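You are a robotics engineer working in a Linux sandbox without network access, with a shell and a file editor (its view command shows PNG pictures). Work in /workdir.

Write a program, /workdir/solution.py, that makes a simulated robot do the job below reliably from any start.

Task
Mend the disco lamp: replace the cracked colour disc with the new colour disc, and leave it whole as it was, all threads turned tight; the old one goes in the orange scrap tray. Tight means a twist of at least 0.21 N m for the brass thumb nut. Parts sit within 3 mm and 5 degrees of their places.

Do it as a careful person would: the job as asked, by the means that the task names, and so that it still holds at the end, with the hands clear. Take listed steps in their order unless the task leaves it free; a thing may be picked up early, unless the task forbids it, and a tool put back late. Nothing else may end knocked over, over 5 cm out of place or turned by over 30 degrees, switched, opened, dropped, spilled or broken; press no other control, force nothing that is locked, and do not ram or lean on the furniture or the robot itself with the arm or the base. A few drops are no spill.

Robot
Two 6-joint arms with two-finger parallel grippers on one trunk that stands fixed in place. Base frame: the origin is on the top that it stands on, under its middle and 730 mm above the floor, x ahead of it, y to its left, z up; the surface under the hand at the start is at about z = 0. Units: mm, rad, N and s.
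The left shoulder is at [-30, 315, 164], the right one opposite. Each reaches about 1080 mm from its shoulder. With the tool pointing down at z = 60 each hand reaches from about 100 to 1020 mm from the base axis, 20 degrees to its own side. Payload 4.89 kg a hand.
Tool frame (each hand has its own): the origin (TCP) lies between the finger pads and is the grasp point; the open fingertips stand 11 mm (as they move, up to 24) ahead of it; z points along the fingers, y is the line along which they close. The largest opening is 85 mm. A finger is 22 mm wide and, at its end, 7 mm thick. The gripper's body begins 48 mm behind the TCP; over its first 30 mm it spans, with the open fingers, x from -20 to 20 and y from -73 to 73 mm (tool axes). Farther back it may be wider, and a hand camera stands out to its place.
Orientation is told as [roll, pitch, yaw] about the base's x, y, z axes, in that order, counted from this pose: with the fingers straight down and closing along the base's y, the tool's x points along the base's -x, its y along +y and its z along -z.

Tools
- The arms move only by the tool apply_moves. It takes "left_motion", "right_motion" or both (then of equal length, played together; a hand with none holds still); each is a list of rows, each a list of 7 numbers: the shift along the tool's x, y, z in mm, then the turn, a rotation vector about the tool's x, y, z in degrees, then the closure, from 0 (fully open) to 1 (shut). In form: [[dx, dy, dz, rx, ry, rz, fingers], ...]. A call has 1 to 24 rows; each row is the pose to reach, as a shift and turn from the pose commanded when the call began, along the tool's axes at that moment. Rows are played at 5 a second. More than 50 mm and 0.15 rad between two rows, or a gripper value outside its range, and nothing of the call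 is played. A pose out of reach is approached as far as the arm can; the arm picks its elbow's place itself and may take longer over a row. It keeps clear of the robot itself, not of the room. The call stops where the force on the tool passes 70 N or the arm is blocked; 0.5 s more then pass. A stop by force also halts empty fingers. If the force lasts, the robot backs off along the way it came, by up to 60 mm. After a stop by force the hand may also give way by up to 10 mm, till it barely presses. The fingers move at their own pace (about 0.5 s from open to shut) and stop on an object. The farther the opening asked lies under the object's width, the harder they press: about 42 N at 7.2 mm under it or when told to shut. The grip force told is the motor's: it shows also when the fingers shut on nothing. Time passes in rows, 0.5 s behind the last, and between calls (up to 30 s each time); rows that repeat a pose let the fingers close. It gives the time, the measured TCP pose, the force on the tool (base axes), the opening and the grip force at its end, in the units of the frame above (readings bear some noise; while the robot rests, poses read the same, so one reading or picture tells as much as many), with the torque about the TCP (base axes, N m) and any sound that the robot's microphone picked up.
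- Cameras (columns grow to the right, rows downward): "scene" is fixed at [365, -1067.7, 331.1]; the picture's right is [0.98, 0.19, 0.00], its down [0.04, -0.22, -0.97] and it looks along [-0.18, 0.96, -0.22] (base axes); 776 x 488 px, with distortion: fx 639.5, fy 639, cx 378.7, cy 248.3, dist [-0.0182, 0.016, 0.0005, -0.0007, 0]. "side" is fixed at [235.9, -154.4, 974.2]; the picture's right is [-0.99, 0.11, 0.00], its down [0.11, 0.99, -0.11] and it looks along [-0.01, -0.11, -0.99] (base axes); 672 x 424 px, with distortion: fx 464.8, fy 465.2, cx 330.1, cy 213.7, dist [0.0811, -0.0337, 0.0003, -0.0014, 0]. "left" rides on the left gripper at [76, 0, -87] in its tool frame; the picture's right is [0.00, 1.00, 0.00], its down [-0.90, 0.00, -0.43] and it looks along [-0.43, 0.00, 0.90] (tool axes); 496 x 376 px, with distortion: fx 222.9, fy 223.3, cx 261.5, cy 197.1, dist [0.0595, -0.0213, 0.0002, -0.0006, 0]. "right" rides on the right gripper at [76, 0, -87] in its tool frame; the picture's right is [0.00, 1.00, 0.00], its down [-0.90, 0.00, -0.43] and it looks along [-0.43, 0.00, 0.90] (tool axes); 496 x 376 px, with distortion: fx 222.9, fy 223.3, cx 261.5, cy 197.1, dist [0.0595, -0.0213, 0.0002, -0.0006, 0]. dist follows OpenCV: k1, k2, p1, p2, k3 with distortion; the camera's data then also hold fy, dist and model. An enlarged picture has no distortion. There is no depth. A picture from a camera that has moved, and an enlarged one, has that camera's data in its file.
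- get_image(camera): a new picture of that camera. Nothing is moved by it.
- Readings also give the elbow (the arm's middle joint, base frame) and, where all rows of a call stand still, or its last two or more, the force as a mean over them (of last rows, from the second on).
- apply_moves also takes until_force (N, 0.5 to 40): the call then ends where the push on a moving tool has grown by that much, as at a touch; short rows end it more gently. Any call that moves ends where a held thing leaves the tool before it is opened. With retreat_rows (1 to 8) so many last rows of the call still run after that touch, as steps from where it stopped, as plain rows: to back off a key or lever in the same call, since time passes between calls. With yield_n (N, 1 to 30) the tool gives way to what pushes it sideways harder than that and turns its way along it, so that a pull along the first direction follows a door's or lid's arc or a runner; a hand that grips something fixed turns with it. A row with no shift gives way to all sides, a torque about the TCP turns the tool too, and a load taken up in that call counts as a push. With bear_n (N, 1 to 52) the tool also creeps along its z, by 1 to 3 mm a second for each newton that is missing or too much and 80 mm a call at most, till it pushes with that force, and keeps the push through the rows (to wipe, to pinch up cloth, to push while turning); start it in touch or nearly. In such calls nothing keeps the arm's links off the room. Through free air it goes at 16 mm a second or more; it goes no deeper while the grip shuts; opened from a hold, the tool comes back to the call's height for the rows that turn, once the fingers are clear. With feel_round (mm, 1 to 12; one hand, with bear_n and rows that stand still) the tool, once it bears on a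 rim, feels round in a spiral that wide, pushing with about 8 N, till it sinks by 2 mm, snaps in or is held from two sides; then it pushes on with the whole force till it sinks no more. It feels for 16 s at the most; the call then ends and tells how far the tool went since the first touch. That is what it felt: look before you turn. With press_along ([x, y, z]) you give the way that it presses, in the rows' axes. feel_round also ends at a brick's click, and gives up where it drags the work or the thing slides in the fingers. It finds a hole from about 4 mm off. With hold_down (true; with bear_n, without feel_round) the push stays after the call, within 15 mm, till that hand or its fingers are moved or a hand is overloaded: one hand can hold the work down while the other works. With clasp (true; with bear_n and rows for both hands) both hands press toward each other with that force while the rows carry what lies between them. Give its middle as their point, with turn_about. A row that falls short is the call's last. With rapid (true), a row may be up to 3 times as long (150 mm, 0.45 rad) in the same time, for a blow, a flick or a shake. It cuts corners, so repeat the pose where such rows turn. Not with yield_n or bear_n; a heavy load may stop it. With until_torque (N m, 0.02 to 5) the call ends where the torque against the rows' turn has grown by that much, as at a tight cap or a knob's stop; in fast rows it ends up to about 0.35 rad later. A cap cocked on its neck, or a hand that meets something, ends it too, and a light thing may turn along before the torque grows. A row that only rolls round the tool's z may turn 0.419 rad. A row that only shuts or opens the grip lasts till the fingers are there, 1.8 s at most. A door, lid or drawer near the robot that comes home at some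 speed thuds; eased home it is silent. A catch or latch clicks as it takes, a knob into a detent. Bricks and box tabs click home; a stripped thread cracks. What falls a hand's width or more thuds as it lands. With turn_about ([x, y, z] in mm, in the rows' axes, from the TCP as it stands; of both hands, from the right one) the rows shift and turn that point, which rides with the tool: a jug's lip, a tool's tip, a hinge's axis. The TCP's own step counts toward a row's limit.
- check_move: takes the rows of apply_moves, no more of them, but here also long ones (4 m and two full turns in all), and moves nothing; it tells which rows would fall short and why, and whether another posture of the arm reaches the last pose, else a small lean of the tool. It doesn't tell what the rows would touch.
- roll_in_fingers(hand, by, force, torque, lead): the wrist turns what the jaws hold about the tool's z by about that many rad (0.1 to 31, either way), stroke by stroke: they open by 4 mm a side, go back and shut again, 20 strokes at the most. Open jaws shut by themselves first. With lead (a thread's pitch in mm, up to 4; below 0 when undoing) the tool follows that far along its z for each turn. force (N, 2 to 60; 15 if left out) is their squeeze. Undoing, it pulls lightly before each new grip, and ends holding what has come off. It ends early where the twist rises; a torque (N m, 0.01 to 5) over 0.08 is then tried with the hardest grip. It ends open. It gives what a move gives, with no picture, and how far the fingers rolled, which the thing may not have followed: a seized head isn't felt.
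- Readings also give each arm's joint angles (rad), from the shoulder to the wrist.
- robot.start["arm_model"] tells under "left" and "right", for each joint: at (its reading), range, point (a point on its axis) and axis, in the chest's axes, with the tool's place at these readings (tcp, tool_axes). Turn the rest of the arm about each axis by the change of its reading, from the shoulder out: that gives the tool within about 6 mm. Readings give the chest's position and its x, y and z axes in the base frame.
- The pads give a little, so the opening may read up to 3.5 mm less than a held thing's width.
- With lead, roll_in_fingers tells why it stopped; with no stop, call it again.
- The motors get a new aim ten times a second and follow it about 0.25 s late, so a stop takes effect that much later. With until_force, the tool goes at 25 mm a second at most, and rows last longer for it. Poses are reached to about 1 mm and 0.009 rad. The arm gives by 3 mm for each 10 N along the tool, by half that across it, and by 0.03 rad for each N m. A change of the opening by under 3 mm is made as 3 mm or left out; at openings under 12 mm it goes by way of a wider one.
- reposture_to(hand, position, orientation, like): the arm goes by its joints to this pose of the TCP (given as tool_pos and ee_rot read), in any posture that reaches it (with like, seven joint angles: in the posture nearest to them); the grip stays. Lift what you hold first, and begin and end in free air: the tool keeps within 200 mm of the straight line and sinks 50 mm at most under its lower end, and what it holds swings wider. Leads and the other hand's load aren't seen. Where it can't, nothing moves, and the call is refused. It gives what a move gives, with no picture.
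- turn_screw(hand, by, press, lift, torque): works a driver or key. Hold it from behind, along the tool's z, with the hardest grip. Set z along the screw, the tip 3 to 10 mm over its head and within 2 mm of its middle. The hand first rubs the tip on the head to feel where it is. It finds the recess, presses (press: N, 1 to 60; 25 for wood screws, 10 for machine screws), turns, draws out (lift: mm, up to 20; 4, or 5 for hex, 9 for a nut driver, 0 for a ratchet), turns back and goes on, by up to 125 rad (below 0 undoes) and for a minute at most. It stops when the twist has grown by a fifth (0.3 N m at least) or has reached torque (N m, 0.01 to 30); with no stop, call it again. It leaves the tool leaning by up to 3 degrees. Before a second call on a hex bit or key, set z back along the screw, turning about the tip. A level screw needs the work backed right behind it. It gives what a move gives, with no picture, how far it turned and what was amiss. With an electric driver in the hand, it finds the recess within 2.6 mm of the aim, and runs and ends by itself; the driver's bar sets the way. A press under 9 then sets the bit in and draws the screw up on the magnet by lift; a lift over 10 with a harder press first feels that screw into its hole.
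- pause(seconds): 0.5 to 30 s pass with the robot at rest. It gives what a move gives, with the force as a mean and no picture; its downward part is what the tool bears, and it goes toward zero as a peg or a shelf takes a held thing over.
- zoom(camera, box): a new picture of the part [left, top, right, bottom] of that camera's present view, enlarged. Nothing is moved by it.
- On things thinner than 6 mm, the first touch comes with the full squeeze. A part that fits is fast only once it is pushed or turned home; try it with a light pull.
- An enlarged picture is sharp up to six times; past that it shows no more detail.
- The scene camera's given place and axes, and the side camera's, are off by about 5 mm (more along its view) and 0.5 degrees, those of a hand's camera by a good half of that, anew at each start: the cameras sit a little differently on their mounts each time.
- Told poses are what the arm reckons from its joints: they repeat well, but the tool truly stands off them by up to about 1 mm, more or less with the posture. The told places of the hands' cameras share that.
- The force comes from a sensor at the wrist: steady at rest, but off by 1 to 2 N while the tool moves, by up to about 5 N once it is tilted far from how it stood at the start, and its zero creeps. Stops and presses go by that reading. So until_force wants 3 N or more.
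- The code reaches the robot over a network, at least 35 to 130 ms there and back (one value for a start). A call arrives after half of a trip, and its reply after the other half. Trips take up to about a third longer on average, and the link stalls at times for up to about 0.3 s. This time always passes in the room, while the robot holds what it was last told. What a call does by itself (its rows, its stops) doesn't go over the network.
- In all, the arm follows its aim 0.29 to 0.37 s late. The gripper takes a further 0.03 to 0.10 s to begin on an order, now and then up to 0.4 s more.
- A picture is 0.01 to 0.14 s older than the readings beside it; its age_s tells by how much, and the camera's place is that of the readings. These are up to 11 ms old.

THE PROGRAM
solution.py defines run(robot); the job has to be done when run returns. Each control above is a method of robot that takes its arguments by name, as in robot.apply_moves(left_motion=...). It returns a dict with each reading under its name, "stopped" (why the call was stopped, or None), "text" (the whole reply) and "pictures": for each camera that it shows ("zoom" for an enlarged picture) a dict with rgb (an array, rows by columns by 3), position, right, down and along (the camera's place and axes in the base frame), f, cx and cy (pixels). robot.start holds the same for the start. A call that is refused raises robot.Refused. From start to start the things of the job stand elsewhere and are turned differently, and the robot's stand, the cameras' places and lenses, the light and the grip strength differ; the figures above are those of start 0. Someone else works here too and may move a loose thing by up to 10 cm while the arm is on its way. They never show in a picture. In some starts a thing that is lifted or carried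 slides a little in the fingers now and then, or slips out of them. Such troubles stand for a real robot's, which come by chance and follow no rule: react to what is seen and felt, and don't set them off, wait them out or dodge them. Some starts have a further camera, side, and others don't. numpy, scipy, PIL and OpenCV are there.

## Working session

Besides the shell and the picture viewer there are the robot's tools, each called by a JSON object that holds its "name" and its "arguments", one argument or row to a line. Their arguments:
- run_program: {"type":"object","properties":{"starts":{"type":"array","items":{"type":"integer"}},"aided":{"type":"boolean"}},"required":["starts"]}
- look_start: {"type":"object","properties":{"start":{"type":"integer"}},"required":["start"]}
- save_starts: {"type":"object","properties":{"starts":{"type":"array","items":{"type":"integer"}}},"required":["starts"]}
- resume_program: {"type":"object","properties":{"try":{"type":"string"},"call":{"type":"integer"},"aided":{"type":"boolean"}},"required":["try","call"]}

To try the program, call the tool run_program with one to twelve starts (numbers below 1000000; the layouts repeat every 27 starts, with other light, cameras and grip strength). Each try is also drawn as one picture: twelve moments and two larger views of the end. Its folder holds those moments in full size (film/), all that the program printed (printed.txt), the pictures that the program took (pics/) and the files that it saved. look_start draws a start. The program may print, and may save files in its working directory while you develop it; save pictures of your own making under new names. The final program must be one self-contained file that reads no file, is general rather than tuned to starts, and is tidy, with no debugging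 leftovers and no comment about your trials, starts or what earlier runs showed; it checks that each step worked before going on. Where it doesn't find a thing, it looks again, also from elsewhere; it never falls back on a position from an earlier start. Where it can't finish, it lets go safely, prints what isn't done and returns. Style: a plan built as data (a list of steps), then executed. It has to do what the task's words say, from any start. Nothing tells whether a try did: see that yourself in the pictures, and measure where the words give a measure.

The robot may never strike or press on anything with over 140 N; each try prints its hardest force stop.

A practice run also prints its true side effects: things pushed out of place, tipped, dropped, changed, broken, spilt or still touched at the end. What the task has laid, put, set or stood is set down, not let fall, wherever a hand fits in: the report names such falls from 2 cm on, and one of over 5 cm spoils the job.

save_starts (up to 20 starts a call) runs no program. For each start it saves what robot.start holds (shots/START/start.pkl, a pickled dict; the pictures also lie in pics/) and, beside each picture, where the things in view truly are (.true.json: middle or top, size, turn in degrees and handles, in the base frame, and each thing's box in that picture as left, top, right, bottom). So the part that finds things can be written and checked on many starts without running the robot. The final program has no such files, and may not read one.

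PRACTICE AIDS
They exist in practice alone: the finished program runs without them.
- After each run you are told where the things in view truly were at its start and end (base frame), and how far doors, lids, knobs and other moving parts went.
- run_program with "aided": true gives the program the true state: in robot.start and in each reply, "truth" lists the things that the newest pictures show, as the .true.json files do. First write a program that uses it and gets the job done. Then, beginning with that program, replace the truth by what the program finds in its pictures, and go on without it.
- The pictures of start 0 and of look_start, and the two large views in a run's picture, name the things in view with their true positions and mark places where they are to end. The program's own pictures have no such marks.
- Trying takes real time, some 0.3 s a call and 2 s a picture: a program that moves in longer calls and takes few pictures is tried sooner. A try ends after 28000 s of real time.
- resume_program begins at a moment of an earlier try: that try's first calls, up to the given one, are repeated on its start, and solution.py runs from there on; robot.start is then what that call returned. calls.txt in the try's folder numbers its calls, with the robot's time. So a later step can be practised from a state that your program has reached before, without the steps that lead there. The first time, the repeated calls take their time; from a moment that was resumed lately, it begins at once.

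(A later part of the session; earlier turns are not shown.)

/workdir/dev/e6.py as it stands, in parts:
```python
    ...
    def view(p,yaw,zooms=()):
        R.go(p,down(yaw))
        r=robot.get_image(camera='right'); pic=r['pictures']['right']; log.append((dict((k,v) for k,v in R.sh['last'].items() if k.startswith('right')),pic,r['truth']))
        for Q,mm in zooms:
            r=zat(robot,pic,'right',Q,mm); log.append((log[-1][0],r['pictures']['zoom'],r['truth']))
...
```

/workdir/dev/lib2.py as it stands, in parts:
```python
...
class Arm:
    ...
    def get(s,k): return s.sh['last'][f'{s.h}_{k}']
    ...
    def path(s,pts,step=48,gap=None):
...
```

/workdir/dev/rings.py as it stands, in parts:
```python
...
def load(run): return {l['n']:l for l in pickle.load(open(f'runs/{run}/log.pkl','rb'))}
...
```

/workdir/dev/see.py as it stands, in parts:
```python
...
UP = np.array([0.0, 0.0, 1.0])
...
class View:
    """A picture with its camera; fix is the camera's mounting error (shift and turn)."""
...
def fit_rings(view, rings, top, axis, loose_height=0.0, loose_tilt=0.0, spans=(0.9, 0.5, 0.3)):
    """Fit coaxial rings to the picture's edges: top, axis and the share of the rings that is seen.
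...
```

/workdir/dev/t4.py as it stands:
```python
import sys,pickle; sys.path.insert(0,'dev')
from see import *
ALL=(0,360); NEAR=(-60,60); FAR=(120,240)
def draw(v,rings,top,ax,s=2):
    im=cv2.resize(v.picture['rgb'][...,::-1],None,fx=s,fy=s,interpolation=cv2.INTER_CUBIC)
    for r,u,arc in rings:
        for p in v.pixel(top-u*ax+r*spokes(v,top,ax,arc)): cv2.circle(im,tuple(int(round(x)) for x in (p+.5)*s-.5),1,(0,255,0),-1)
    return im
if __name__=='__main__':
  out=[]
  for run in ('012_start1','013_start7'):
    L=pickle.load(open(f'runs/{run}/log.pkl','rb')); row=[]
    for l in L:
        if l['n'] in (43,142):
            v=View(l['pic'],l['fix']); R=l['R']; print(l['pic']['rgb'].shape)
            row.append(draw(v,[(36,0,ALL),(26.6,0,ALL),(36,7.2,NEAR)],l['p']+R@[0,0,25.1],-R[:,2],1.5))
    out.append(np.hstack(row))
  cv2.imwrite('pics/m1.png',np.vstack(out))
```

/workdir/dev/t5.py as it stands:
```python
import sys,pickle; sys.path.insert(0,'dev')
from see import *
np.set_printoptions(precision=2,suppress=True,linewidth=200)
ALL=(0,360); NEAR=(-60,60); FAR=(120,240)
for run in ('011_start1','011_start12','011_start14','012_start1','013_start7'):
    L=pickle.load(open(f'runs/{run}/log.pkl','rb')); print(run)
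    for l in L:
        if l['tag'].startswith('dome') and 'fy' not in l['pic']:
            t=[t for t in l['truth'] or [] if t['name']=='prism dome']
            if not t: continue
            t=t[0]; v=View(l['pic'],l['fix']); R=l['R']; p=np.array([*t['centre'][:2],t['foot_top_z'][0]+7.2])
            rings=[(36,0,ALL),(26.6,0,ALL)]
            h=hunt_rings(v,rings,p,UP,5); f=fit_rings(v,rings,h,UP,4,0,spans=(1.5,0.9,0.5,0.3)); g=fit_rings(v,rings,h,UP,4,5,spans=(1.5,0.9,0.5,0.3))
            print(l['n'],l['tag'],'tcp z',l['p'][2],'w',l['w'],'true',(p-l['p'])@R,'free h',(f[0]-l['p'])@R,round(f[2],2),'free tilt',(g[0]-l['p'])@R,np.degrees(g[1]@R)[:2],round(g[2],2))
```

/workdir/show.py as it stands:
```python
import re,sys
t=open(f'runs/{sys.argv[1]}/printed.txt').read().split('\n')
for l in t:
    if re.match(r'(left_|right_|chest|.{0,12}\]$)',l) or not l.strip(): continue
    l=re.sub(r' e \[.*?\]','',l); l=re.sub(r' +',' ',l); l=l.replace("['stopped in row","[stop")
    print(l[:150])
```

```bash
cd /workdir && sed -i "s/for run in ('011_start1','011_start12','011_start14','012_start1','013_start7')/for run in ('012_start1','013_start7')/" dev/t5.py && python3 dev/t5.py; cat dev/rings.py | head -40
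```

```text
012_start1
32 dome on tcp z 159.5 w 82.1 true [ 0.66 -0.34 98.3 ] free h [-0.27 -0.8  98.22] 0.86 free tilt [-0.26 -0.82 98.21] [-0.09 -0.02] 0.86
37 dome on tcp z 85.7 w 82.1 true [ 1.11  0.1  24.5 ] free h [ 0.21 -0.32 24.66] 0.82 free tilt [ 0.22 -0.34 24.67] [0.03 0.02] 0.81
39 dome held tcp z 86.2 w 56.2 true [ 1.09  0.07 25.  ] free h [-0.7  -0.71 26.98] 0.42 free tilt [-1.47 -0.71 28.28] [ 2.17 -0.27] 0.68
43 dome held tcp z 140.7 w 55.9 true [ 0.52 -0.07 25.5 ] free h [-0.57 -0.43 26.63] 0.53 free tilt [-1.77 -0.26 28.8 ] [ 2.27 -0.11] 0.77
51 dome parked tcp z 111.3 w 80.3 true [-0.09 -0.24 95.1 ] free h [-0.05 -0.94 95.4 ] 1.0 free tilt [-0.07 -0.94 95.44] [-0.08 -0.09] 1.0
142 dome held tcp z 140.3 w 55.9 true [ 0.78  0.23 26.1 ] free h [-0.48 -0.6  26.98] 0.56 free tilt [-1.76 -0.52 29.23] [2.4  0.18] 0.78
147 dome on tcp z 156.5 w 82.5 true [ 0.97  0.03 95.3 ] free h [ 0.37 -0.64 95.43] 0.83 free tilt [ 0.41 -0.65 95.29] [-0.3  -0.02] 0.84
013_start7
32 dome on tcp z 160.1 w 82.1 true [ 0.5  0.2 98.9] free h [-0.4   0.54 98.71] 0.9 free tilt [-0.33  0.54 98.49] [-0.44 -0.03] 0.91
37 dome on tcp z 85.8 w 82.1 true [ 0.75 -0.05 24.6 ] free h [-0.12  0.18 24.44] 0.81 free tilt [-0.07  0.17 24.37] [-0.04  0.06] 0.81
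39 dome held tcp z 86.5 w 56.2 true [ 0.5  0.7 25.3] free h [-1.67  0.18 27.37] 0.47 free tilt [-2.59  0.01 29.06] [ 2.48 -0.03] 0.63
43 dome held tcp z 141.0 w 56.2 true [ 0.6  0.9 25.8] free h [-1.23  0.44 26.72] 0.51 free tilt [-2.47  0.37 29.23] [ 2.84 -0.16] 0.76
51 dome parked tcp z 111.4 w 79.9 true [ 0.49  1.29 95.2 ] free h [-0.47  0.94 95.27] 0.97 free tilt [-0.45  0.94 95.16] [-0.19 -0.05] 0.97
142 dome held tcp z 140.4 w 56.2 true [-0.09  0.75 26.2 ] free h [-1.5   0.7  27.58] 0.54 free tilt [-2.83  0.51 30.14] [ 2.51 -0.29] 0.78
147 dome on tcp z 156.2 w 82.1 true [ 0.08  1.08 95.  ] free h [-0.12  0.75 95.29] 0.9 free tilt [-0.06  0.73 95.06] [-0.66 -0.43] 0.9
import sys,pickle; sys.path.insert(0,'dev')
from vis0 import *
from scipy.ndimage import maximum_filter
def load(run): return {l['n']:l for l in pickle.load(open(f'runs/{run}/log.pkl','rb'))}
def hough(l,c,rs,zs,top=10,clip=12):
    v=View(l['pic'],l['fix']); I=cv2.GaussianBlur(v.rgb.astype(np.float32),(0,0),1.0)
    gx=cv2.Sobel(I,cv2.CV_32F,1,0)/8; gy=cv2.Sobel(I,cv2.CV_32F,0,1)/8
    t=np.arange(96)*2*np.pi/96; toward=np.arctan2(*(v.p-[*c,0])[1::-1]); t=t+toward; u=np.stack([np.cos(t),np.sin(t),0*t],-1)
    S=np.zeros((len(zs),len(rs),96))
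    for i,z in enumerate(zs):
        P=np.array([*c,z])+rs[:,None,None]*u[None]; U=v.px(P).astype(np.float32); T=np.roll(U,-1,1)-np.roll(U,1,1); T/=np.linalg.norm(T,axis=2,keepdims=True)
        a=cv2.remap(gx,U[...,0],U[...,1],1); b=cv2.remap(gy,U[...,0],U[...,1],1)
        g=np.linalg.norm(a*T[...,1:]-b*T[...,:1],axis=2); S[i]=g/(g+clip/3)
    M=S.mean(2); pk=np.argwhere((M==maximum_filter(M,7))); pk=sorted(pk,key=lambda p:-M[tuple(p)])[:top]
    print(l['n'],l['tag'])
    for i,j in pk: print(f'   r {rs[j]:.2f} z {zs[i]:.2f} s {M[i,j]:.2f} ',''.join(str(min(9,int(x*10))) for x in np.roll(S[i,j],2).reshape(24,4).mean(1)))
if __name__=='__main__':
  for run,c in (('012_start1',(262.7,-261.6)),('013_start7',(250.52,80.17))):
    L=load(run); tag=lambda s:[l for l in L.values() if l['tag']==s]
    print(run)
    hough(tag('bare')[1],c,np.arange(1,45,0.08),np.arange(50,93,0.2),12)
    hough(tag('dome on')[1],c,np.arange(20,45,0.08),np.arange(50,70,0.2),6)
    hough(tag('cap on')[2],c,np.arange(3,12,0.04),np.arange(75,100,0.1),6)
    hough(tag('new on')[0],c,np.arange(1,27,0.08),np.arange(58,93,0.2),8)
```

```bash
cd /workdir && cat > dev/t6.py <<'E'
import sys,pickle; sys.path.insert(0,'dev')
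from see import *
from t4 import draw
ALL=(0,360); NEAR=(-60,60); FAR=(120,240)
L={l['n']:l for l in pickle.load(open('runs/012_start1/log.pkl','rb'))}
rings=[(36,0,ALL),(26.6,0,ALL)]
l=L[37]; v=View(l['pic'],l['fix']); top=fit_rings(v,rings,l['p']+l['R']@[0.2,-0.3,24.6],UP)[0]
out=[]
for n in (37,39):
    v=View(L[n]['pic'],L[n]['fix']); out.append(draw(v,rings,top,UP,1.5)); print(v.place,v.axes[:,2],L[n]['p'],v.picture['f'],v.picture['cx'],v.picture['cy'])
cv2.imwrite('pics/m1.png',np.hstack(out))
E
python3 dev/t6.py
```

```text
[ 208.8756327  -317.1646603   170.45127832] [ 0.30574536  0.30311172 -0.90257579] [ 262.9 -261.3   85.7] 431.1 243.1 96.0
[ 208.77879656 -317.36606941  170.95129068] [ 0.3072718   0.30241202 -0.90229209] [ 262.8 -261.3   86.2] 432.7 243.2 96.6
```

View /workdir/pics/m1.png

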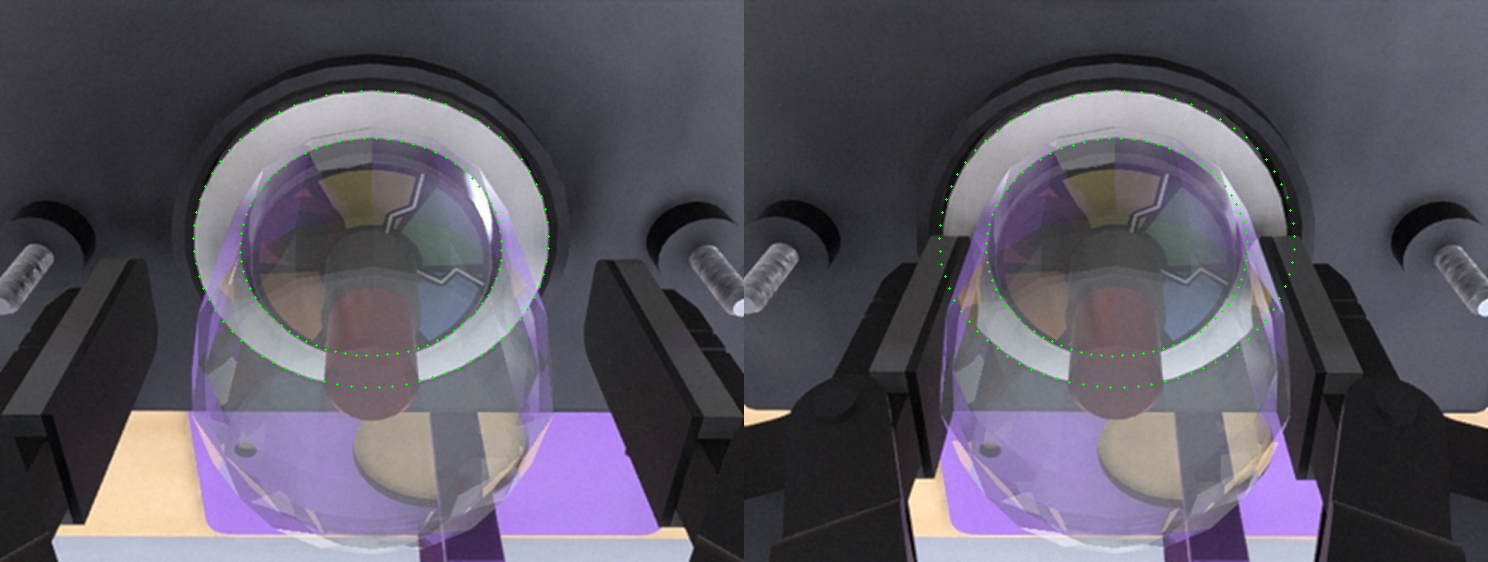

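```bash
cd /workdir && grep -rhoE "'(stopped|[a-z ]*out of reach|heard)[^']*" runs/01[123]*/printed.txt runs/009*/printed.txt | sed -E 's/[0-9]+(\.[0-9]+)?/N/g' | sort | uniq -c | sort -rn | head -20; grep -rh "row's line" runs/0*/printed.txt | head -2 | cut -c1-600; grep -rh "fall short" runs/009*/printed.txt | head -3 | cut -c1-500; ls runs/009_start13 runs/009_start13/pics | head -50; cat runs/009_start13/calls.txt | head -30 | cut -c1-150
```

```text
     25 'stopped in row N (right hand): the force on the tool changed by as much as was asked; the commanded pose now l
     18 'stopped in row N (left hand): the force on the tool changed by as much as was asked; the commanded pose now li
      4 'stopped in row N (right hand): the force on the tool passed its limit at N N (the readings are from after the
      4 'heard: pop
      3 'stopped in row N (right hand): the force on the tool passed its limit at N N (the readings are from after th
      3 'heard: snap
      2 'stopped: the twist at the wrist rose to the torque asked for
      2 'stopped in row N (left hand): the held thing left the tool; the commanded pose is now the measured one
      2 'right hand out of reach, approached as far as the arm can: row N (row N: joint N at its end (N is at the shoulder); short by N mm and N rad)
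      1 'stopped in row N (right hand): the torque grew by the amount asked; the commanded pose is now the measured one
      1 'stopped in row N (right hand): the force on the tool changed by as much as was asked; the commanded pose now 
      1 'stopped in row N (left hand): the torque grew by the amount asked; the commanded pose is now the measured one
      1 'stopped in row N (left hand): the force on the tool passed its limit at N N (the readings are from after the 
go n 6 t 234.9 p [ 449.  -287.8   41.9] rot [-0.23  0.11 44.81] F [-0.4, 0.1, 0.9] T [-0.02, -0.06, 0.01] w 28.1 g 26.0 ["stopped in row 3 (right hand): the force on the tool changed by as much as was asked; the commanded pose now lies on the row's line, as far along as the tool got"]
go n 42 t 372.7 p [ 491.4 -328.9   42. ] rot [-0.17 -0.11 44.92] F [-0.4, 0.2, 1.0] T [-0.04, -0.05, 0.02] w 25.9 g 21.8 ["stopped in row 4 (right hand): the force on the tool changed by as much as was asked; the commanded pose now lies on the row's line, as far along as the tool got"]
runs/009_start13:
calls.txt
film
film.png
log.pkl
pics
printed.txt
solution.py

runs/009_start13/pics:
000_left.json
000_left.png
000_right.json
000_right.png
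000_scene.json
000_scene.png
000_side.json
000_side.png
005_right.json
005_right.png
006_zoom.json
006_zoom.png
008_right.json
008_right.png
009_zoom.json
009_zoom.png
010_zoom.json
010_zoom.png
011_zoom.json
011_zoom.png
014_right.json
014_right.png
015_zoom.json
015_zoom.png
016_zoom.json
016_zoom.png
018_right.json
018_right.png
019_zoom.json
019_zoom.png
020_zoom.json
020_zoom.png
023_right.json
023_right.png
024_zoom.json
024_zoom.png
025_zoom.json
025_zoom.png
027_right.json
027_right.png
1 1.6 s apply_moves
2 4.3 s apply_moves
3 6.2 s apply_moves
4 6.3 s get_image
5 6.4 s zoom
6 7.8 s apply_moves
7 7.9 s get_image
8 8.0 s zoom
9 8.1 s zoom
10 8.2 s zoom
11 11.4 s apply_moves
12 11.5 s get_image
13 11.6 s zoom
14 11.7 s zoom
15 13.7 s apply_moves
16 13.8 s get_image
17 13.9 s zoom
18 14.0 s zoom
19 18.2 s apply_moves
20 18.3 s get_image
21 18.4 s zoom
22 18.5 s zoom
23 21.9 s apply_moves
24 22.0 s get_image
25 22.1 s zoom
26 22.2 s zoom
27 25.6 s apply_moves
28 25.7 s get_image
29 25.8 s zoom
30 25.9 s zoom
```

```bash
cd /workdir && python3 show.py 013_start7 | grep -E "^(insert|push|touch|tight|pull|lift)" | sed -E 's/ rot \[[^]]*\]//' | cut -c1-140 | head -60
```

```text
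touch n 4 t 201.7 p [ 370.9 -165.1 42. ] F [-0.1, -0.1, 1.4] T [0.08, 0.01, 0.02] w 27.4 g 21.6 [stop 5 (left hand): the force on 
lift n 16 t 212.2 p [250.9 79.9 167.5] F [0.1, -0.4, -0.9] T [0.08, 0.04, 0.0] w 14.0 g 44.0 
touch n 25 t 218.5 p [366.8 105.4 95.4] F [-0.1, -0.4, 0.3] T [0.03, -0.05, 0.04] w 14.0 g 43.8 [stop 5 (left hand): the force on th
lift n 40 t 229.3 p [250.7 80. 101. ] F [0.1, 0.0, 0.3] T [0.0, 0.01, 0.01] w 56.2 g 24.9 
touch n 46 t 234.5 p [366.5 -38. 41.3] F [0.7, -0.6, 1.9] T [0.11, 0.12, 0.02] w 56.2 g 25.4 [stop 5 (left hand): the force on the t
pull n 60 t 245.0 p [251.2 79.7 109.8] F [0.2, 0.1, 1.1] T [0.01, 0.04, 0.0] w 14.8 g 44.0 ['heard: pop']
pull n 61 t 246.9 p [251.3 79.6 109.6] F [0.0, -0.6, 0.4] T [0.12, 0.01, 0.01] w 14.8 g 44.0 
pull n 62 t 247.8 p [251. 79.7 110.4] F [0.1, -0.7, 0.7] T [0.12, 0.01, 0.01] w 14.8 g 43.7 
pull n 63 t 248.8 p [251.1 79.7 111.6] F [-0.1, 0.0, 0.5] T [0.04, -0.03, 0.01] w 14.8 g 42.9 
pull n 64 t 249.8 p [251. 79.7 112.4] F [0.0, -0.4, 0.8] T [0.08, 0.01, 0.02] w 14.8 g 43.8 
pull n 65 t 250.7 p [250.8 79.6 113.4] F [-0.4, -0.5, 0.5] T [0.1, -0.05, 0.03] w 14.8 g 43.9 
touch n 70 t 257.4 p [260.6 -45. 35.6] F [0.1, -0.8, 1.9] T [0.12, -0.02, 0.01] w 14.8 g 43.5 [stop 5 (left hand): the force on 
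lift n 82 t 267.7 p [251.1 80.2 104. ] F [0.0, -0.4, 0.1] T [0.09, 0.02, -0.01] w 18.0 g 43.7 
touch n 88 t 273.0 p [ 245.6 -130.5 43.3] F [0.2, -0.5, 1.3] T [0.08, -0.01, 0.01] w 18.0 g 43.6 [stop 5 (left hand): the force on
insert n 116 t 294.5 p [250.5 80.2 119.1] F [-0.2, 0.0, 0.4] T [0.03, -0.03, 0.0] w 16.9 g 43.8 [stop 4 (left hand): the force on the
insert n 126 t 308.2 p [250.8 79.9 108. ] F [0.2, -0.3, 1.5] T [0.06, 0.03, 0.0] w 14.8 g 44.3 [stop 6 (left hand): the force on 
push n 128 t 309.2 p [250.9 79.9 107.9] F [-0.2, 0.5, 6.4] T [0.07, 0.09, -0.01] w 14.8 g 43.3 
push n 129 t 310.2 p [251.1 79.7 107.8] F [-0.6, 1.2, 8.9] T [0.03, 0.11, 0.01] w 14.8 g 43.6 
push n 130 t 311.2 p [250.7 79.9 107.1] F [-1.7, 1.0, 9.8] T [0.14, 0.05, 0.01] w 14.8 g 44.4 ['heard: snap']
push n 131 t 312.1 p [250.7 79.9 107.1] F [-2.9, 2.5, 14.9] T [0.13, 0.1, 0.01] w 14.8 g 44.4 
push n 132 t 313.1 p [250.7 79.9 107.1] F [-3.7, 3.0, 17.9] T [0.14, 0.05, 0.02] w 14.8 g 44.1 
push n 133 t 314.0 p [250.8 79.8 107.1] F [-4.3, 4.1, 23.4] T [0.16, 0.15, 0.0] w 14.8 g 43.7 
insert n 144 t 328.9 p [250.8 80.2 87.6] F [0.2, -1.0, 2.1] T [0.16, 0.02, 0.0] w 56.2 g 25.6 [stop 6 (left hand): the force on t
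insert n 157 t 342.4 p [251.1 80.2 147.4] F [-0.1, 0.2, 2.1] T [-0.01, -0.04, 0.01] w 14.0 g 43.6 [stop 9 (left hand): the force on
insert n 171 t 358.5 p [250.3 12.1 102.7] F [0.5, -0.5, 1.5] T [0.07, 0.05, 0.01] w 25.9 g 18.1 [stop 5 (left hand): the force 
tight n 196 t 424.0 p [250. 11.7 96.6] F [0.1, 0.2, 1.6] T [0.01, 0.07, 0.06] w 27.7 g 43.7 
tight n 198 t 425.1 p [250. 11.7 96.6] F [0.6, -1.1, 1.5] T [0.17, 0.12, 0.09] w 27.7 g 43.3 
tight n 200 t 426.2 p [250. 11.7 96.6] F [0.7, -0.2, 1.1] T [0.04, 0.12, 0.11] w 27.7 g 44.1 
tight n 202 t 427.3 p [250. 11.7 96.6] F [0.5, -0.6, 1.2] T [0.11, 0.12, 0.14] w 27.7 g 44.1 
tight n 204 t 428.4 p [250. 11.7 96.6] F [-0.1, -0.2, 1.5] T [0.03, 0.01, 0.16] w 27.7 g 43.5 
tight n 206 t 429.5 p [250. 11.7 96.6] F [0.1, 0.1, 1.4] T [-0.01, 0.06, 0.14] w 27.7 g 43.7 
tight n 208 t 430.6 p [250. 11.7 96.5] F [0.5, -0.6, 1.1] T [0.1, 0.1, 0.2] w 27.7 g 44.1 
tight n 210 t 431.8 p [250. 11.7 96.5] F [0.1, -0.9, 1.6] T [0.11, 0.04, 0.22] w 27.7 g 43.7 
tight n 212 t 432.8 p [250. 11.7 96.5] F [0.2, -0.4, 1.2] T [0.06, 0.09, 0.31] w 27.7 g 44.0 
tight n 214 t 433.9 p [250. 11.7 96.5] F [0.5, -1.1, 1.1] T [0.12, 0.11, 0.29] w 27.7 g 43.8 
tight n 216 t 435.0 p [250. 11.8 96.5] F [0.4, -0.6, 1.9] T [0.29, 0.0, 0.32] w 27.7 g 44.1 
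tight n 218 t 436.1 p [250. 11.7 96.5] F [0.3, -0.8, 1.5] T [0.2, -0.02, 0.34] w 27.7 g 43.9 
insert n 231 t 452.7 p [250.5 148.6 103.3] F [0.6, -0.9, 2.7] T [0.14, 0.08, -0.01] w 25.9 g 21.4 [stop 5 (left hand): the force 
```

```bash
cd /workdir && cat > dev/part1.py <<'E'
"""Mends the disco lamp: takes it apart down to the cracked disc, scraps that and builds it up with the new one.

Lengths are in mm and angles in degrees. The lamp's own frame has its origin on the table under the spindle,
x through the two studs and y away from the robot.
"""
from collections import namedtuple
from dataclasses import dataclass

import cv2
import numpy as np
from scipy.optimize import least_squares
from scipy.spatial.transform import Rotation

PLAN = [
    ("find_lamp",),
    ("calibrate",),
    ("unscrew", "right nut"),
    ("set_aside", "right nut"),
    ("unscrew", "left nut"),
    ("set_aside", "left nut"),
    ("set_aside", "guard"),
    ("set_aside", "dome"),
    ("set_aside", "cap"),
    ("scrap", "cracked disc"),
    ("fit", "new disc"),
    ("fit", "cap"),
    ("fit", "dome"),
    ("fit", "guard"),
    ("fit", "left nut"),
    ("tighten", "left nut"),
    ("fit", "right nut"),
    ("tighten", "right nut"),
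    ("scrap", "cracked disc"),
    ("withdraw",),
]
TRIES = 5

UP = np.array([0.0, 0.0, 1.0])
ALL, NEAR, FAR = (0, 360), (-60, 60), (120, 240)


@dataclass(frozen=True)
class Kind:
    """A sort of part. Its heights count from its top, which is the face that the camera measures."""

    rings: tuple        # its round edges: radius, depth under the top, arc that shows (0 is the camera's side)
    bulk: tuple         # its blocks, the widest first: half length, half width, rounding, height
    foot: float         # depth of its foot
    seat: float         # height of its top on the whole lamp
    grip: float         # height of the TCP when it is held
    opening: float      # opening that passes over it
    squeeze: float      # opening asked to hold it
    width: float        # opening read while it is held
    oval: float = 0     # share by which the grip narrows it
    proud: float = 0    # how far over its seat it rests before it is screwed down
    press: float = 0    # force (N) that snaps it home


NUT = Kind(((3.33, 0, ALL), (13.2, 0, ALL)), ((0, 0, 14, 0),),
           foot=18, seat=83, grip=14, opening=37, squeeze=18, width=27, proud=6)
GUARD = Kind(((4.05, 0, ALL),), ((86, 46, 0, 0), (7, 46, 0, 74)),
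             foot=4, seat=65, grip=82, opening=32, squeeze=0, width=14)
DOME = Kind(((36, 0, ALL), (26.6, 0, ALL)), ((0, 0, 36, 0), (0, 0, 30, 55)),
            foot=7.2, seat=61.2, grip=25, opening=82, squeeze=50, width=56.5, oval=0.04)
CAP = Kind(((6, 0, ALL), (7.5, 1.55, ALL), (7.5, 16, NEAR)), ((0, 0, 8, 0),),
           foot=16, seat=96.8, grip=11, opening=30, squeeze=0, width=15, press=20)
DISC = Kind(((3.4, 0, ALL), (9, 0, ALL), (23.5, 14.85, ALL), (22.25, 14.8, ALL)), ((0, 0, 24, 0),),
            foot=18, seat=80.3, grip=12, opening=30, squeeze=0, width=17.4)

STUD_RINGS = ((2, 0, ALL), (3, 1.5, FAR))
STUD_X, STUD_TOP, SPINDLE_TOP = 68, 77, 91
HOUSING, TRAY, BOARD = (95, 55, 54), (55, 55, 31), (280, 120, 9)    # half length, half width, height
TRAY_FLOOR = 13

# Each part's kind, its x on the lamp, and where beside the lamp it is best set aside.
PARTS = {
    "right nut": (NUT, STUD_X, (195, 125)),
    "left nut": (NUT, -STUD_X, (-150, 140)),
    "guard": (GUARD, 0, (-20, 116)),
    "dome": (DOME, 0, (122, 118)),
    "cap": (CAP, 0, (250, 125)),
    "cracked disc": (DISC, 0, (-220, 130)),
    "new disc": (DISC, 0, (-160, 80)),
}

HOVER = 60          # height over a grip from which the hand looks, and at which a lifted part is free
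PINCH = 18          # how far ahead of the TCP the pads hold a part
SEEN, CLEAR = 0.5, 0.75     # shares of a part's edges that have to show: at least, and to leave no doubt
STROKE = 166        # the wrist rolls this far to either side
PITCH = 1.0
TIGHT = 0.36        # N m


class Mishap(Exception):
    """A step did not work."""


# Geometry

def unit(v):
    return np.asarray(v, float) / np.linalg.norm(v)


def about(axis, degrees):
    return Rotation.from_euler(axis, degrees, degrees=True).as_matrix()


def swing(a, b):
    """The least rotation that takes direction a to direction b."""
    n = np.cross(a, b)
    size = np.linalg.norm(n)
    return Rotation.from_rotvec(n / max(size, 1e-12) * np.arctan2(size, a @ b)).as_matrix()


def angle(a, b):
    return np.degrees(np.arctan2(np.linalg.norm(np.cross(a, b)), a @ b))


def apart(a, b):
    """The distance seen from above."""
    return np.linalg.norm((a - b)[..., :2], axis=-1)


def heading(v):
    return np.degrees(np.arctan2(v[1], v[0]))


def facing(yaw):
    """The tool's axes when it points down at a thing with this yaw and closes along that thing's x."""
    return about("z", yaw + 90) @ np.diag([-1.0, 1.0, -1.0])


def grid(middle, axes, half, step):
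    """A square of points about middle, along the first two of the axes."""
    line = np.arange(-round(half / step), round(half / step) + 1) * step
    return middle + line[None, :, None] * axes[:, 0] + line[:, None, None] * axes[:, 1]


def between(start, end, step):
    """Evenly spaced poses (position, axes) that lead from start to end."""
    turn = Rotation.from_matrix(start[1].T @ end[1]).as_rotvec()
    count = max(1, int(np.ceil(max(np.linalg.norm(end[0] - start[0]) / step, np.linalg.norm(turn) / 0.14))))
    return [(start[0] + share * (end[0] - start[0]), start[1] @ Rotation.from_rotvec(share * turn).as_matrix())
            for share in np.arange(1, count + 1) / count]


@dataclass
class Block:
    """An upright box with rounded corners, placed by the middle of its top."""

    top: np.ndarray
    yaw: float
    half: tuple
    rounding: float = 0

    def at(self, x, y, z):
        """A point given from the table under the block's middle."""
        return self.top * [1, 1, 0] + about("z", self.yaw) @ [x, y, z]

    def outside(self, points):
        """How far the points lie outside it, seen from above; below 0 inside."""
        over = abs(((points - self.top) @ about("z", self.yaw))[..., :2]) - self.half
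        return np.linalg.norm(np.maximum(over, 0), axis=-1) + np.minimum(over.max(-1), 0) - self.rounding


def headroom(points, blocks, margin):
    """The least height of the points over the blocks that they come within margin of."""
    return min((np.min(points[block.outside(points) < margin, 2] - block.top[2], initial=np.inf)
                for block in blocks), default=np.inf)


# Seeing

Fit = namedtuple("Fit", "top axis share")


class View:
    """A picture with its camera; fix is the camera's mounting error (shift and turn)."""

    def __init__(self, picture, fix=np.zeros(6)):
        self.picture = picture
        self.focal = np.array([picture["f"], picture.get("fy", picture["f"])])
        self.middle = np.array([picture["cx"], picture["cy"]])
        self.dist = picture.get("dist", [0] * 5)
        axes = Rotation.from_matrix(np.column_stack([picture[k] for k in ("right", "down", "along")]))
        self.place = picture["position"] + axes.apply(fix[:3])
        self.axes = (axes * Rotation.from_rotvec(fix[3:])).as_matrix()

    def scale(self, point):
        """Pixels to a mm at the point."""
        return self.focal[0] / max((point - self.place) @ self.axes[:, 2], 1)

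    def pixel(self, points):
        q = (points - self.place) @ self.axes
        x, y = (np.clip(q[..., i] / np.maximum(q[..., 2], 1e-3), -1.6, 1.6) for i in (0, 1))
        k1, k2, p1, p2, k3 = self.dist
        r = x * x + y * y
        grow = 1 + r * (k1 + r * (k2 + r * k3))
        bent = [x * grow + 2 * p1 * x * y + p2 * (r + 2 * x * x), y * grow + p1 * (r + 2 * y * y) + 2 * p2 * x * y]
        return np.stack(bent, -1) * self.focal + self.middle

    def sample(self, image, points, border=cv2.BORDER_REPLICATE):
        return cv2.remap(image, self.pixel(points).astype(np.float32), None, cv2.INTER_LINEAR, borderMode=border)

    def tones(self):
        """The picture on a scale that shows edges in shade as well as in light."""
        return cv2.GaussianBlur(np.log(self.picture["rgb"].astype(np.float32) + 25), (0, 0), 1.0)

    def colour(self, name):
        """How much, from 0 to 1, each pixel has a colour."""
        rgb = cv2.GaussianBlur(self.picture["rgb"].astype(np.float32) / 255, (0, 0), 0.7)
        hue, strength, light = cv2.split(cv2.cvtColor(rgb, cv2.COLOR_RGB2HSV))
        if name == "lamp":
            return np.maximum(np.clip((0.7 - light) / 0.3, 0, 1), self.colour("purple"))
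        middle, spread, full = {"purple": (270, 25, 0.3), "orange": (25, 18, 0.65), "wood": (40, 35, 0.15)}[name]
        near = np.exp(-(((hue - middle + 180) % 360 - 180) / spread) ** 2)
        return near * np.clip(strength / full, 0, 1) ** 2 * np.clip(light / 0.3, 0, 1)


def find_block(views, colour, layers, middle, reach, yaws, step=2):
    """Where level rectangles (half length, half width, height) stand out best in a colour: block and contrast."""
    rim = 12
    size = np.hypot(*layers[0][:2]) + 2 * rim
    patch, n = grid(np.zeros(3), np.eye(3), size, step), round(size / step)
    score = 0
    for length, width, height in layers:
        points = grid(middle * [1, 1, 0] + height * UP, np.eye(3), reach + n * step, step)
        flat = sum(view.sample(view.colour(colour), points, cv2.BORDER_CONSTANT) for view in views)
        maps = []
        for yaw in yaws:
            outside = Block(np.zeros(3), yaw, (length, width)).outside(patch)
            inside, around = (outside < 0) & (outside > -3 * rim), (outside >= 0) & (outside < rim)
            maps.append(cv2.filter2D(flat, -1, inside / inside.sum() - around / around.sum())[n:-n, n:-n])
        score = score + np.array(maps) / len(layers)
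    k, i, j = np.unravel_index(score.argmax(), score.shape)
    return Block(points[n + i, n + j] * [1, 1, 0] + layers[0][2] * UP, yaws[k], layers[0][:2]), score.max()


def spokes(view, top, axis, arc):
    """Directions round the axis, over an arc counted from the camera's side."""
    side = unit(np.cross(axis, view.place - top))
    angles = np.radians(np.arange(arc[0] + 2.5, arc[1], 5))[:, None]
    return np.cos(angles) * np.cross(side, axis) + np.sin(angles) * side


def ring_scores(view, rings, top, axis, reach, step):
    """Places within reach of top, and how well the picture's edges follow the rings at each."""
    axes, tones, n = swing(UP, axis), view.tones(), round(reach / step)
    score = np.zeros((2 * n + 1, 2 * n + 1))
    for radius, under, arc in rings:
        flat = view.sample(tones, grid(top - under * axis, axes, reach + radius + 2 * step, step))
        flat = cv2.GaussianBlur(flat, (0, 0), 1.0)
        gx, gy = cv2.Sobel(flat, -1, 1, 0), cv2.Sobel(flat, -1, 0, 1)
        xx, xy, yy = (gx * gx).sum(2), (gx * gy).sum(2), (gy * gy).sum(2)
        for x, y, _ in spokes(view, top, axis, arc)[::2] @ axes:
            i, j = (len(flat) // 2 - n + round(radius * d / step) for d in (y, x))
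            window = np.s_[i:i + 2 * n + 1, j:j + 2 * n + 1]
            across = np.sqrt(abs(xx[window] * x * x + 2 * xy[window] * x * y + yy[window] * y * y))
            along = np.sqrt(abs(xx[window] + yy[window] - across * across))
            score += np.maximum(across - along, 0) / (across + 0.3)
    return grid(top, axes, reach, step).reshape(-1, 3), score.ravel()


def fit_rings(view, rings, top, axis, reach, loose=False, warp=np.eye(3)):
    """Fit coaxial rings within reach of top to the picture's edges; if loose, their height and tilt as well."""
    places, score = ring_scores(view, rings, top, axis, reach, max(0.2, reach / 50))
    top = places[score.argmax()]
    tones, axes, scale = view.tones(), swing(UP, axis), view.scale(top)
    ways = [spokes(view, top, axis, arc) for _, _, arc in rings]
    shape = np.vstack([radius * way @ warp - under * axis for (radius, under, _), way in zip(rings, ways)])
    tangents = np.cross(axis, np.vstack(ways))
    near = max(0.12, 0.8 / scale)

    def pose(x):
        tilt = Rotation.from_rotvec(axes[:, :2] @ x[3:] * 4 * loose, degrees=True)
        return top + axes @ (x[:3] * [1, 1, 3 * loose]), tilt.as_matrix()

    def outline(x, shift=0):
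        place, turn = pose(x)
        return view.pixel(place + (shape + shift) @ turn.T)

    def misses(x):
        return clear * np.sum((outline(x) - edges) * normal, axis=1) / scale

    x = np.zeros(5)
    for span in (1.2, 0.8, 0.5, 0.3) if loose else (0.6, 0.3):
        at = outline(x)
        normal = (outline(x, 0.1 * tangents) - at)[:, ::-1] * [1, -1]
        normal /= np.linalg.norm(normal, axis=1, keepdims=True) + 1e-9
        offsets = np.linspace(-1, 1, 41) * max(span * scale, 3)
        line = at[:, None] + offsets[:, None] * normal[:, None]
        ahead, behind = (cv2.remap(tones, (line + s * normal[:, None]).astype(np.float32), None, cv2.INTER_CUBIC,
                                   borderMode=cv2.BORDER_REPLICATE) for s in (1, -1))
        slope = np.linalg.norm(ahead - behind, axis=2)
        best = slope.argmax(1)
        edges = at + offsets[best, None] * normal
        clear = (best > 0) & (best < 40) & (slope.max(1) > 0.02)
        x = least_squares(lambda x: np.r_[misses(x), x[2:] * near], x, loss="cauchy", f_scale=max(near, span / 4)).x
    place, turn = pose(x)
    return Fit(place, turn @ axis, np.mean(clear & (abs(misses(x)) < near)))


def best_fit(view, rings, guesses, reach, enough, **options):
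    """The first loose fit from the guesses (top, axis) that shows enough of the rings, or else the best."""
    fits = []
    for top, axis in guesses:
        fits.append(fit_rings(view, rings, top, axis, reach, loose=True, **options))
        if fits[-1].share >= enough:
            break
    return max(fits, key=lambda fit: fit.share)
E
cat > dev/t7.py <<'E'
import sys,pickle,time,json,glob; sys.path.insert(0,'dev')
from part1 import *
np.set_printoptions(precision=1,suppress=True,linewidth=200)
LAY=((86,46,65),(7,46,135))
for n in range(17):
    s=pickle.load(open(f'shots/{n}/start.pkl','rb'))
    g=[t for t in json.load(open(f'shots/{n}/pics/000_scene.true.json'))['things'] if 'guard' in t['name']][0]
    out=[]
    for cams in (('scene','left','right','side'),('scene','left','right'),('scene',),('left','right')):
        t=time.time(); b,sc=find_block([View(s['pictures'][c]) for c in cams],'purple',LAY,np.array([450,0,0]),600,np.arange(-180,0,10),step=5)
        out.append(f"{(b.top-g['centre'])[:2]} {(b.yaw-g['yaw']+90)%180-90:.0f} s{sc:.2f}")
    print(n,' | '.join(out),round(time.time()-t,2))
E
python3 dev/t7.py
```

```text
0 [-2. -3.] 5 s1.15 | [-2.  2.] 5 s0.79 | [  8. -38.] 5 s0.38 | [3. 2.] -5 s0.86 0.44
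1 [3. 7.] -5 s0.76 | [ 38. -28.] 55 s0.41 | [ 43. -38.] 55 s0.36 | [ 93. -93.] -5 s0.25 0.43
2 [-2. -3.] 5 s1.19 | [-2. -8.] 5 s0.93 | [ -2. -13.] 5 s0.52 | [-2. -3.] 5 s0.47 0.44
3 [ 3. -3.] -5 s1.30 | [ 3. -3.] -5 s0.94 | [ 3. -3.] 5 s0.38 | [ 3. -3.] -5 s0.56 0.45
4 [ -5. -10.] 0 s0.53 | [ 25. -15.] 0 s0.43 | [ 25. -15.] 0 s0.43 | [295. -75.] -80 s0.20 0.44
5 [-2. 22.] 5 s0.84 | [-22.  62.] 35 s0.63 | [-2. 27.] 5 s0.48 | [ 3. -3.] 5 s0.49 0.44
6 [-2.  2.] -5 s1.07 | [-2.  2.] -5 s0.66 | [ 43. -13.] 65 s0.36 | [3. 2.] -5 s0.45 0.44
7 [0. 0.] 0 s0.81 | [0. 0.] 0 s0.44 | [0. 0.] 0 s0.44 | [285. -85.] -80 s0.21 0.44
8 [-5.  0.] 0 s0.80 | [0. 0.] 0 s0.48 | [0. 0.] 0 s0.48 | [270. -55.] -80 s0.30 0.41
9 [-2. -3.] 5 s0.73 | [ -2. -18.] 5 s0.55 | [ -2. -23.] 5 s0.45 | [238.  62.] -85 s0.43 0.43
10 [ 0. -5.] 0 s1.02 | [ 0. -5.] 0 s0.61 | [ 0. -5.] 0 s0.56 | [275. -25.] -50 s0.29 0.44
11 [-2.  2.] -5 s1.18 | [-2.  2.] -5 s0.70 | [-7. 12.] 5 s0.46 | [-2. -3.] 5 s0.45 0.41
12 [ 3. -3.] -5 s0.95 | [ 3. -3.] -5 s0.53 | [ 48. -33.] -55 s0.41 | [ 13. -53.] 35 s0.34 0.43
13 [-2. -3.] 5 s1.29 | [-2. -3.] 5 s0.91 | [-2.  2.] -5 s0.45 | [-2. -8.] 5 s0.50 0.39
14 [  8. -33.] 5 s0.70 | [  3. -33.] 5 s0.57 | [  3. -33.] 5 s0.55 | [ 58. -48.] 85 s0.33 0.43
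15 [-5. -5.] 0 s0.92 | [ 0. -5.] 0 s0.47 | [ 0. -5.] 0 s0.47 | [290. -95.] -80 s0.22 0.41
16 [-17.  17.] 5 s0.69 | [248.  -8.] -85 s0.43 | [-7. 12.] 5 s0.43 | [248.  32.] -75 s0.31 0.42
```

```bash
cd /workdir && cat > dev/t8.py <<'E'
import sys,pickle,time,json,glob; sys.path.insert(0,'dev')
from part1 import *
np.set_printoptions(precision=1,suppress=True,linewidth=200)
ims=[]
for run in ('011_start1','011_start12','011_start14','011_start7'):
    l=pickle.load(open(f'runs/{run}/log.pkl','rb'))[0]; v=View(l['pic']); T={t['name']:t for t in l['truth']}
    g=T['purple dome guard']; L=Block(np.array(g['centre'],float),g['yaw'],(95,55)); loc=lambda p:((p-L.top)@about('z',L.yaw))[:2]
    t=time.time()
    b,s=find_block([v],'lamp',(HOUSING,),L.top+[30,20,0],150,np.arange(-180,0,3)); print(run,'lamp',loc(b.top),b.yaw-L.yaw,round(s,2),round(time.time()-t,2),end=' ')
    b,s=find_block([v],'purple',((86,46,65),),L.top+[30,20,0],150,np.arange(-180,0,3)); print('guard',loc(b.top),b.yaw-L.yaw,round(s,2),end=' ')
    b,s=find_block([v],'orange',(TRAY,),L.top,350,np.arange(0,90,5)); print('tray',loc(b.top),(b.yaw-L.yaw)%90,round(s,2),end=' ')
    b,s=find_block([v],'wood',(BOARD,),L.top,150,L.yaw+np.arange(-30,31,1.5),step=3); print('board',loc(b.top),b.yaw-L.yaw,round(s,2),round(time.time()-t,2))
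    t=time.time(); P,S=ring_scores(v,DISC.rings,L.at(0,50,27),UP,300,1.5); S[b.outside(P)>30]=0; S[L.outside(P)<10]=0; out=[]
    for k in range(4):
        p=P[S.argmax()]; out.append((loc(p),round(S.max(),1))); S[apart(P,p)<25]=0
    print('   disc',loc(np.array(T['new colour disc']['centre'])),out,round(time.time()-t,2))
    G=grid(L.at(0,50,9),about('z',L.yaw),300,2); flat=v.sample(v.tones(),G)
    e=np.linalg.norm(cv2.morphologyEx(flat,cv2.MORPH_GRADIENT,np.ones((3,3))),axis=2)
    ims.append(np.hstack([v.sample(v.picture['rgb'],G)[...,::-1],cv2.applyColorMap(np.clip(e/0.4*255,0,255).astype(np.uint8),cv2.COLORMAP_JET)])[70:230][::-1])
cv2.imwrite('pics/m1.png',cv2.resize(np.vstack(ims),None,fx=1.6,fy=1.6,interpolation=cv2.INTER_NEAREST))
E
python3 dev/t8.py
```

```text
011_start1 lamp [-1.4  1.4] 0.0 0.67 0.64 guard [-0.   2.8] 0.0 0.59 tray [206.5  -2.8] 0.0 0.71 board [-2.1 53. ] 0.0 0.8 1.93
   disc [-174.7   61.5] [(array([-177.1,   63.8]), np.float64(84.8)), (array([255.6, -48.6]), np.float64(40.4)), (array([254.6,  45.8]), np.float64(39.3)), (array([-198.3,   -8.3]), np.float64(32.7))] 0.54
011_start12 lamp [2.8 0. ] 0.0 0.56 0.56 guard [ 7.1 -1.4] 0.0 0.48 tray [210.7  -7.1] 0.0 0.55 board [ 6.4 48.8] 0.0 0.49 1.76
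   disc [-195.9   60.1] [(array([-192. ,   61.7]), np.float64(83.6)), (array([259.9, -52.9]), np.float64(37.1)), (array([260.9,  41.5]), np.float64(35.8)), (array([-193. ,   -9.4]), np.float64(31.6))] 0.67
011_start14 lamp [-1.4  1.4] 0.0 0.66 0.57 guard [-1.4  1.4] 0.0 0.6 tray [202.2  -1.4] 0.0 0.73 board [-2.1 53. ] 0.0 0.83 1.94
   disc [-163.3   96.9] [(array([-165.5,   98.8]), np.float64(80.0)), (array([252.4, -47.6]), np.float64(39.8)), (array([250.3,  45.8]), np.float64(39.2)), (array([-197.3,   -9.4]), np.float64(36.3))] 0.48
011_start7 lamp [ 2. -2.] 0.0 0.51 0.55 guard [ 2. -2.] 0.0 0.44 tray [206.  -8.] 0.0 0.77 board [ 0. 48.] 0.0 0.82 2.05
   disc [-204.   75.] [(array([-204.,   74.]), np.float64(86.4)), (array([258., -55.]), np.float64(39.4)), (array([256.5,  41. ]), np.float64(39.3)), (array([-195. ,  -11.5]), np.float64(35.6))] 0.62
```

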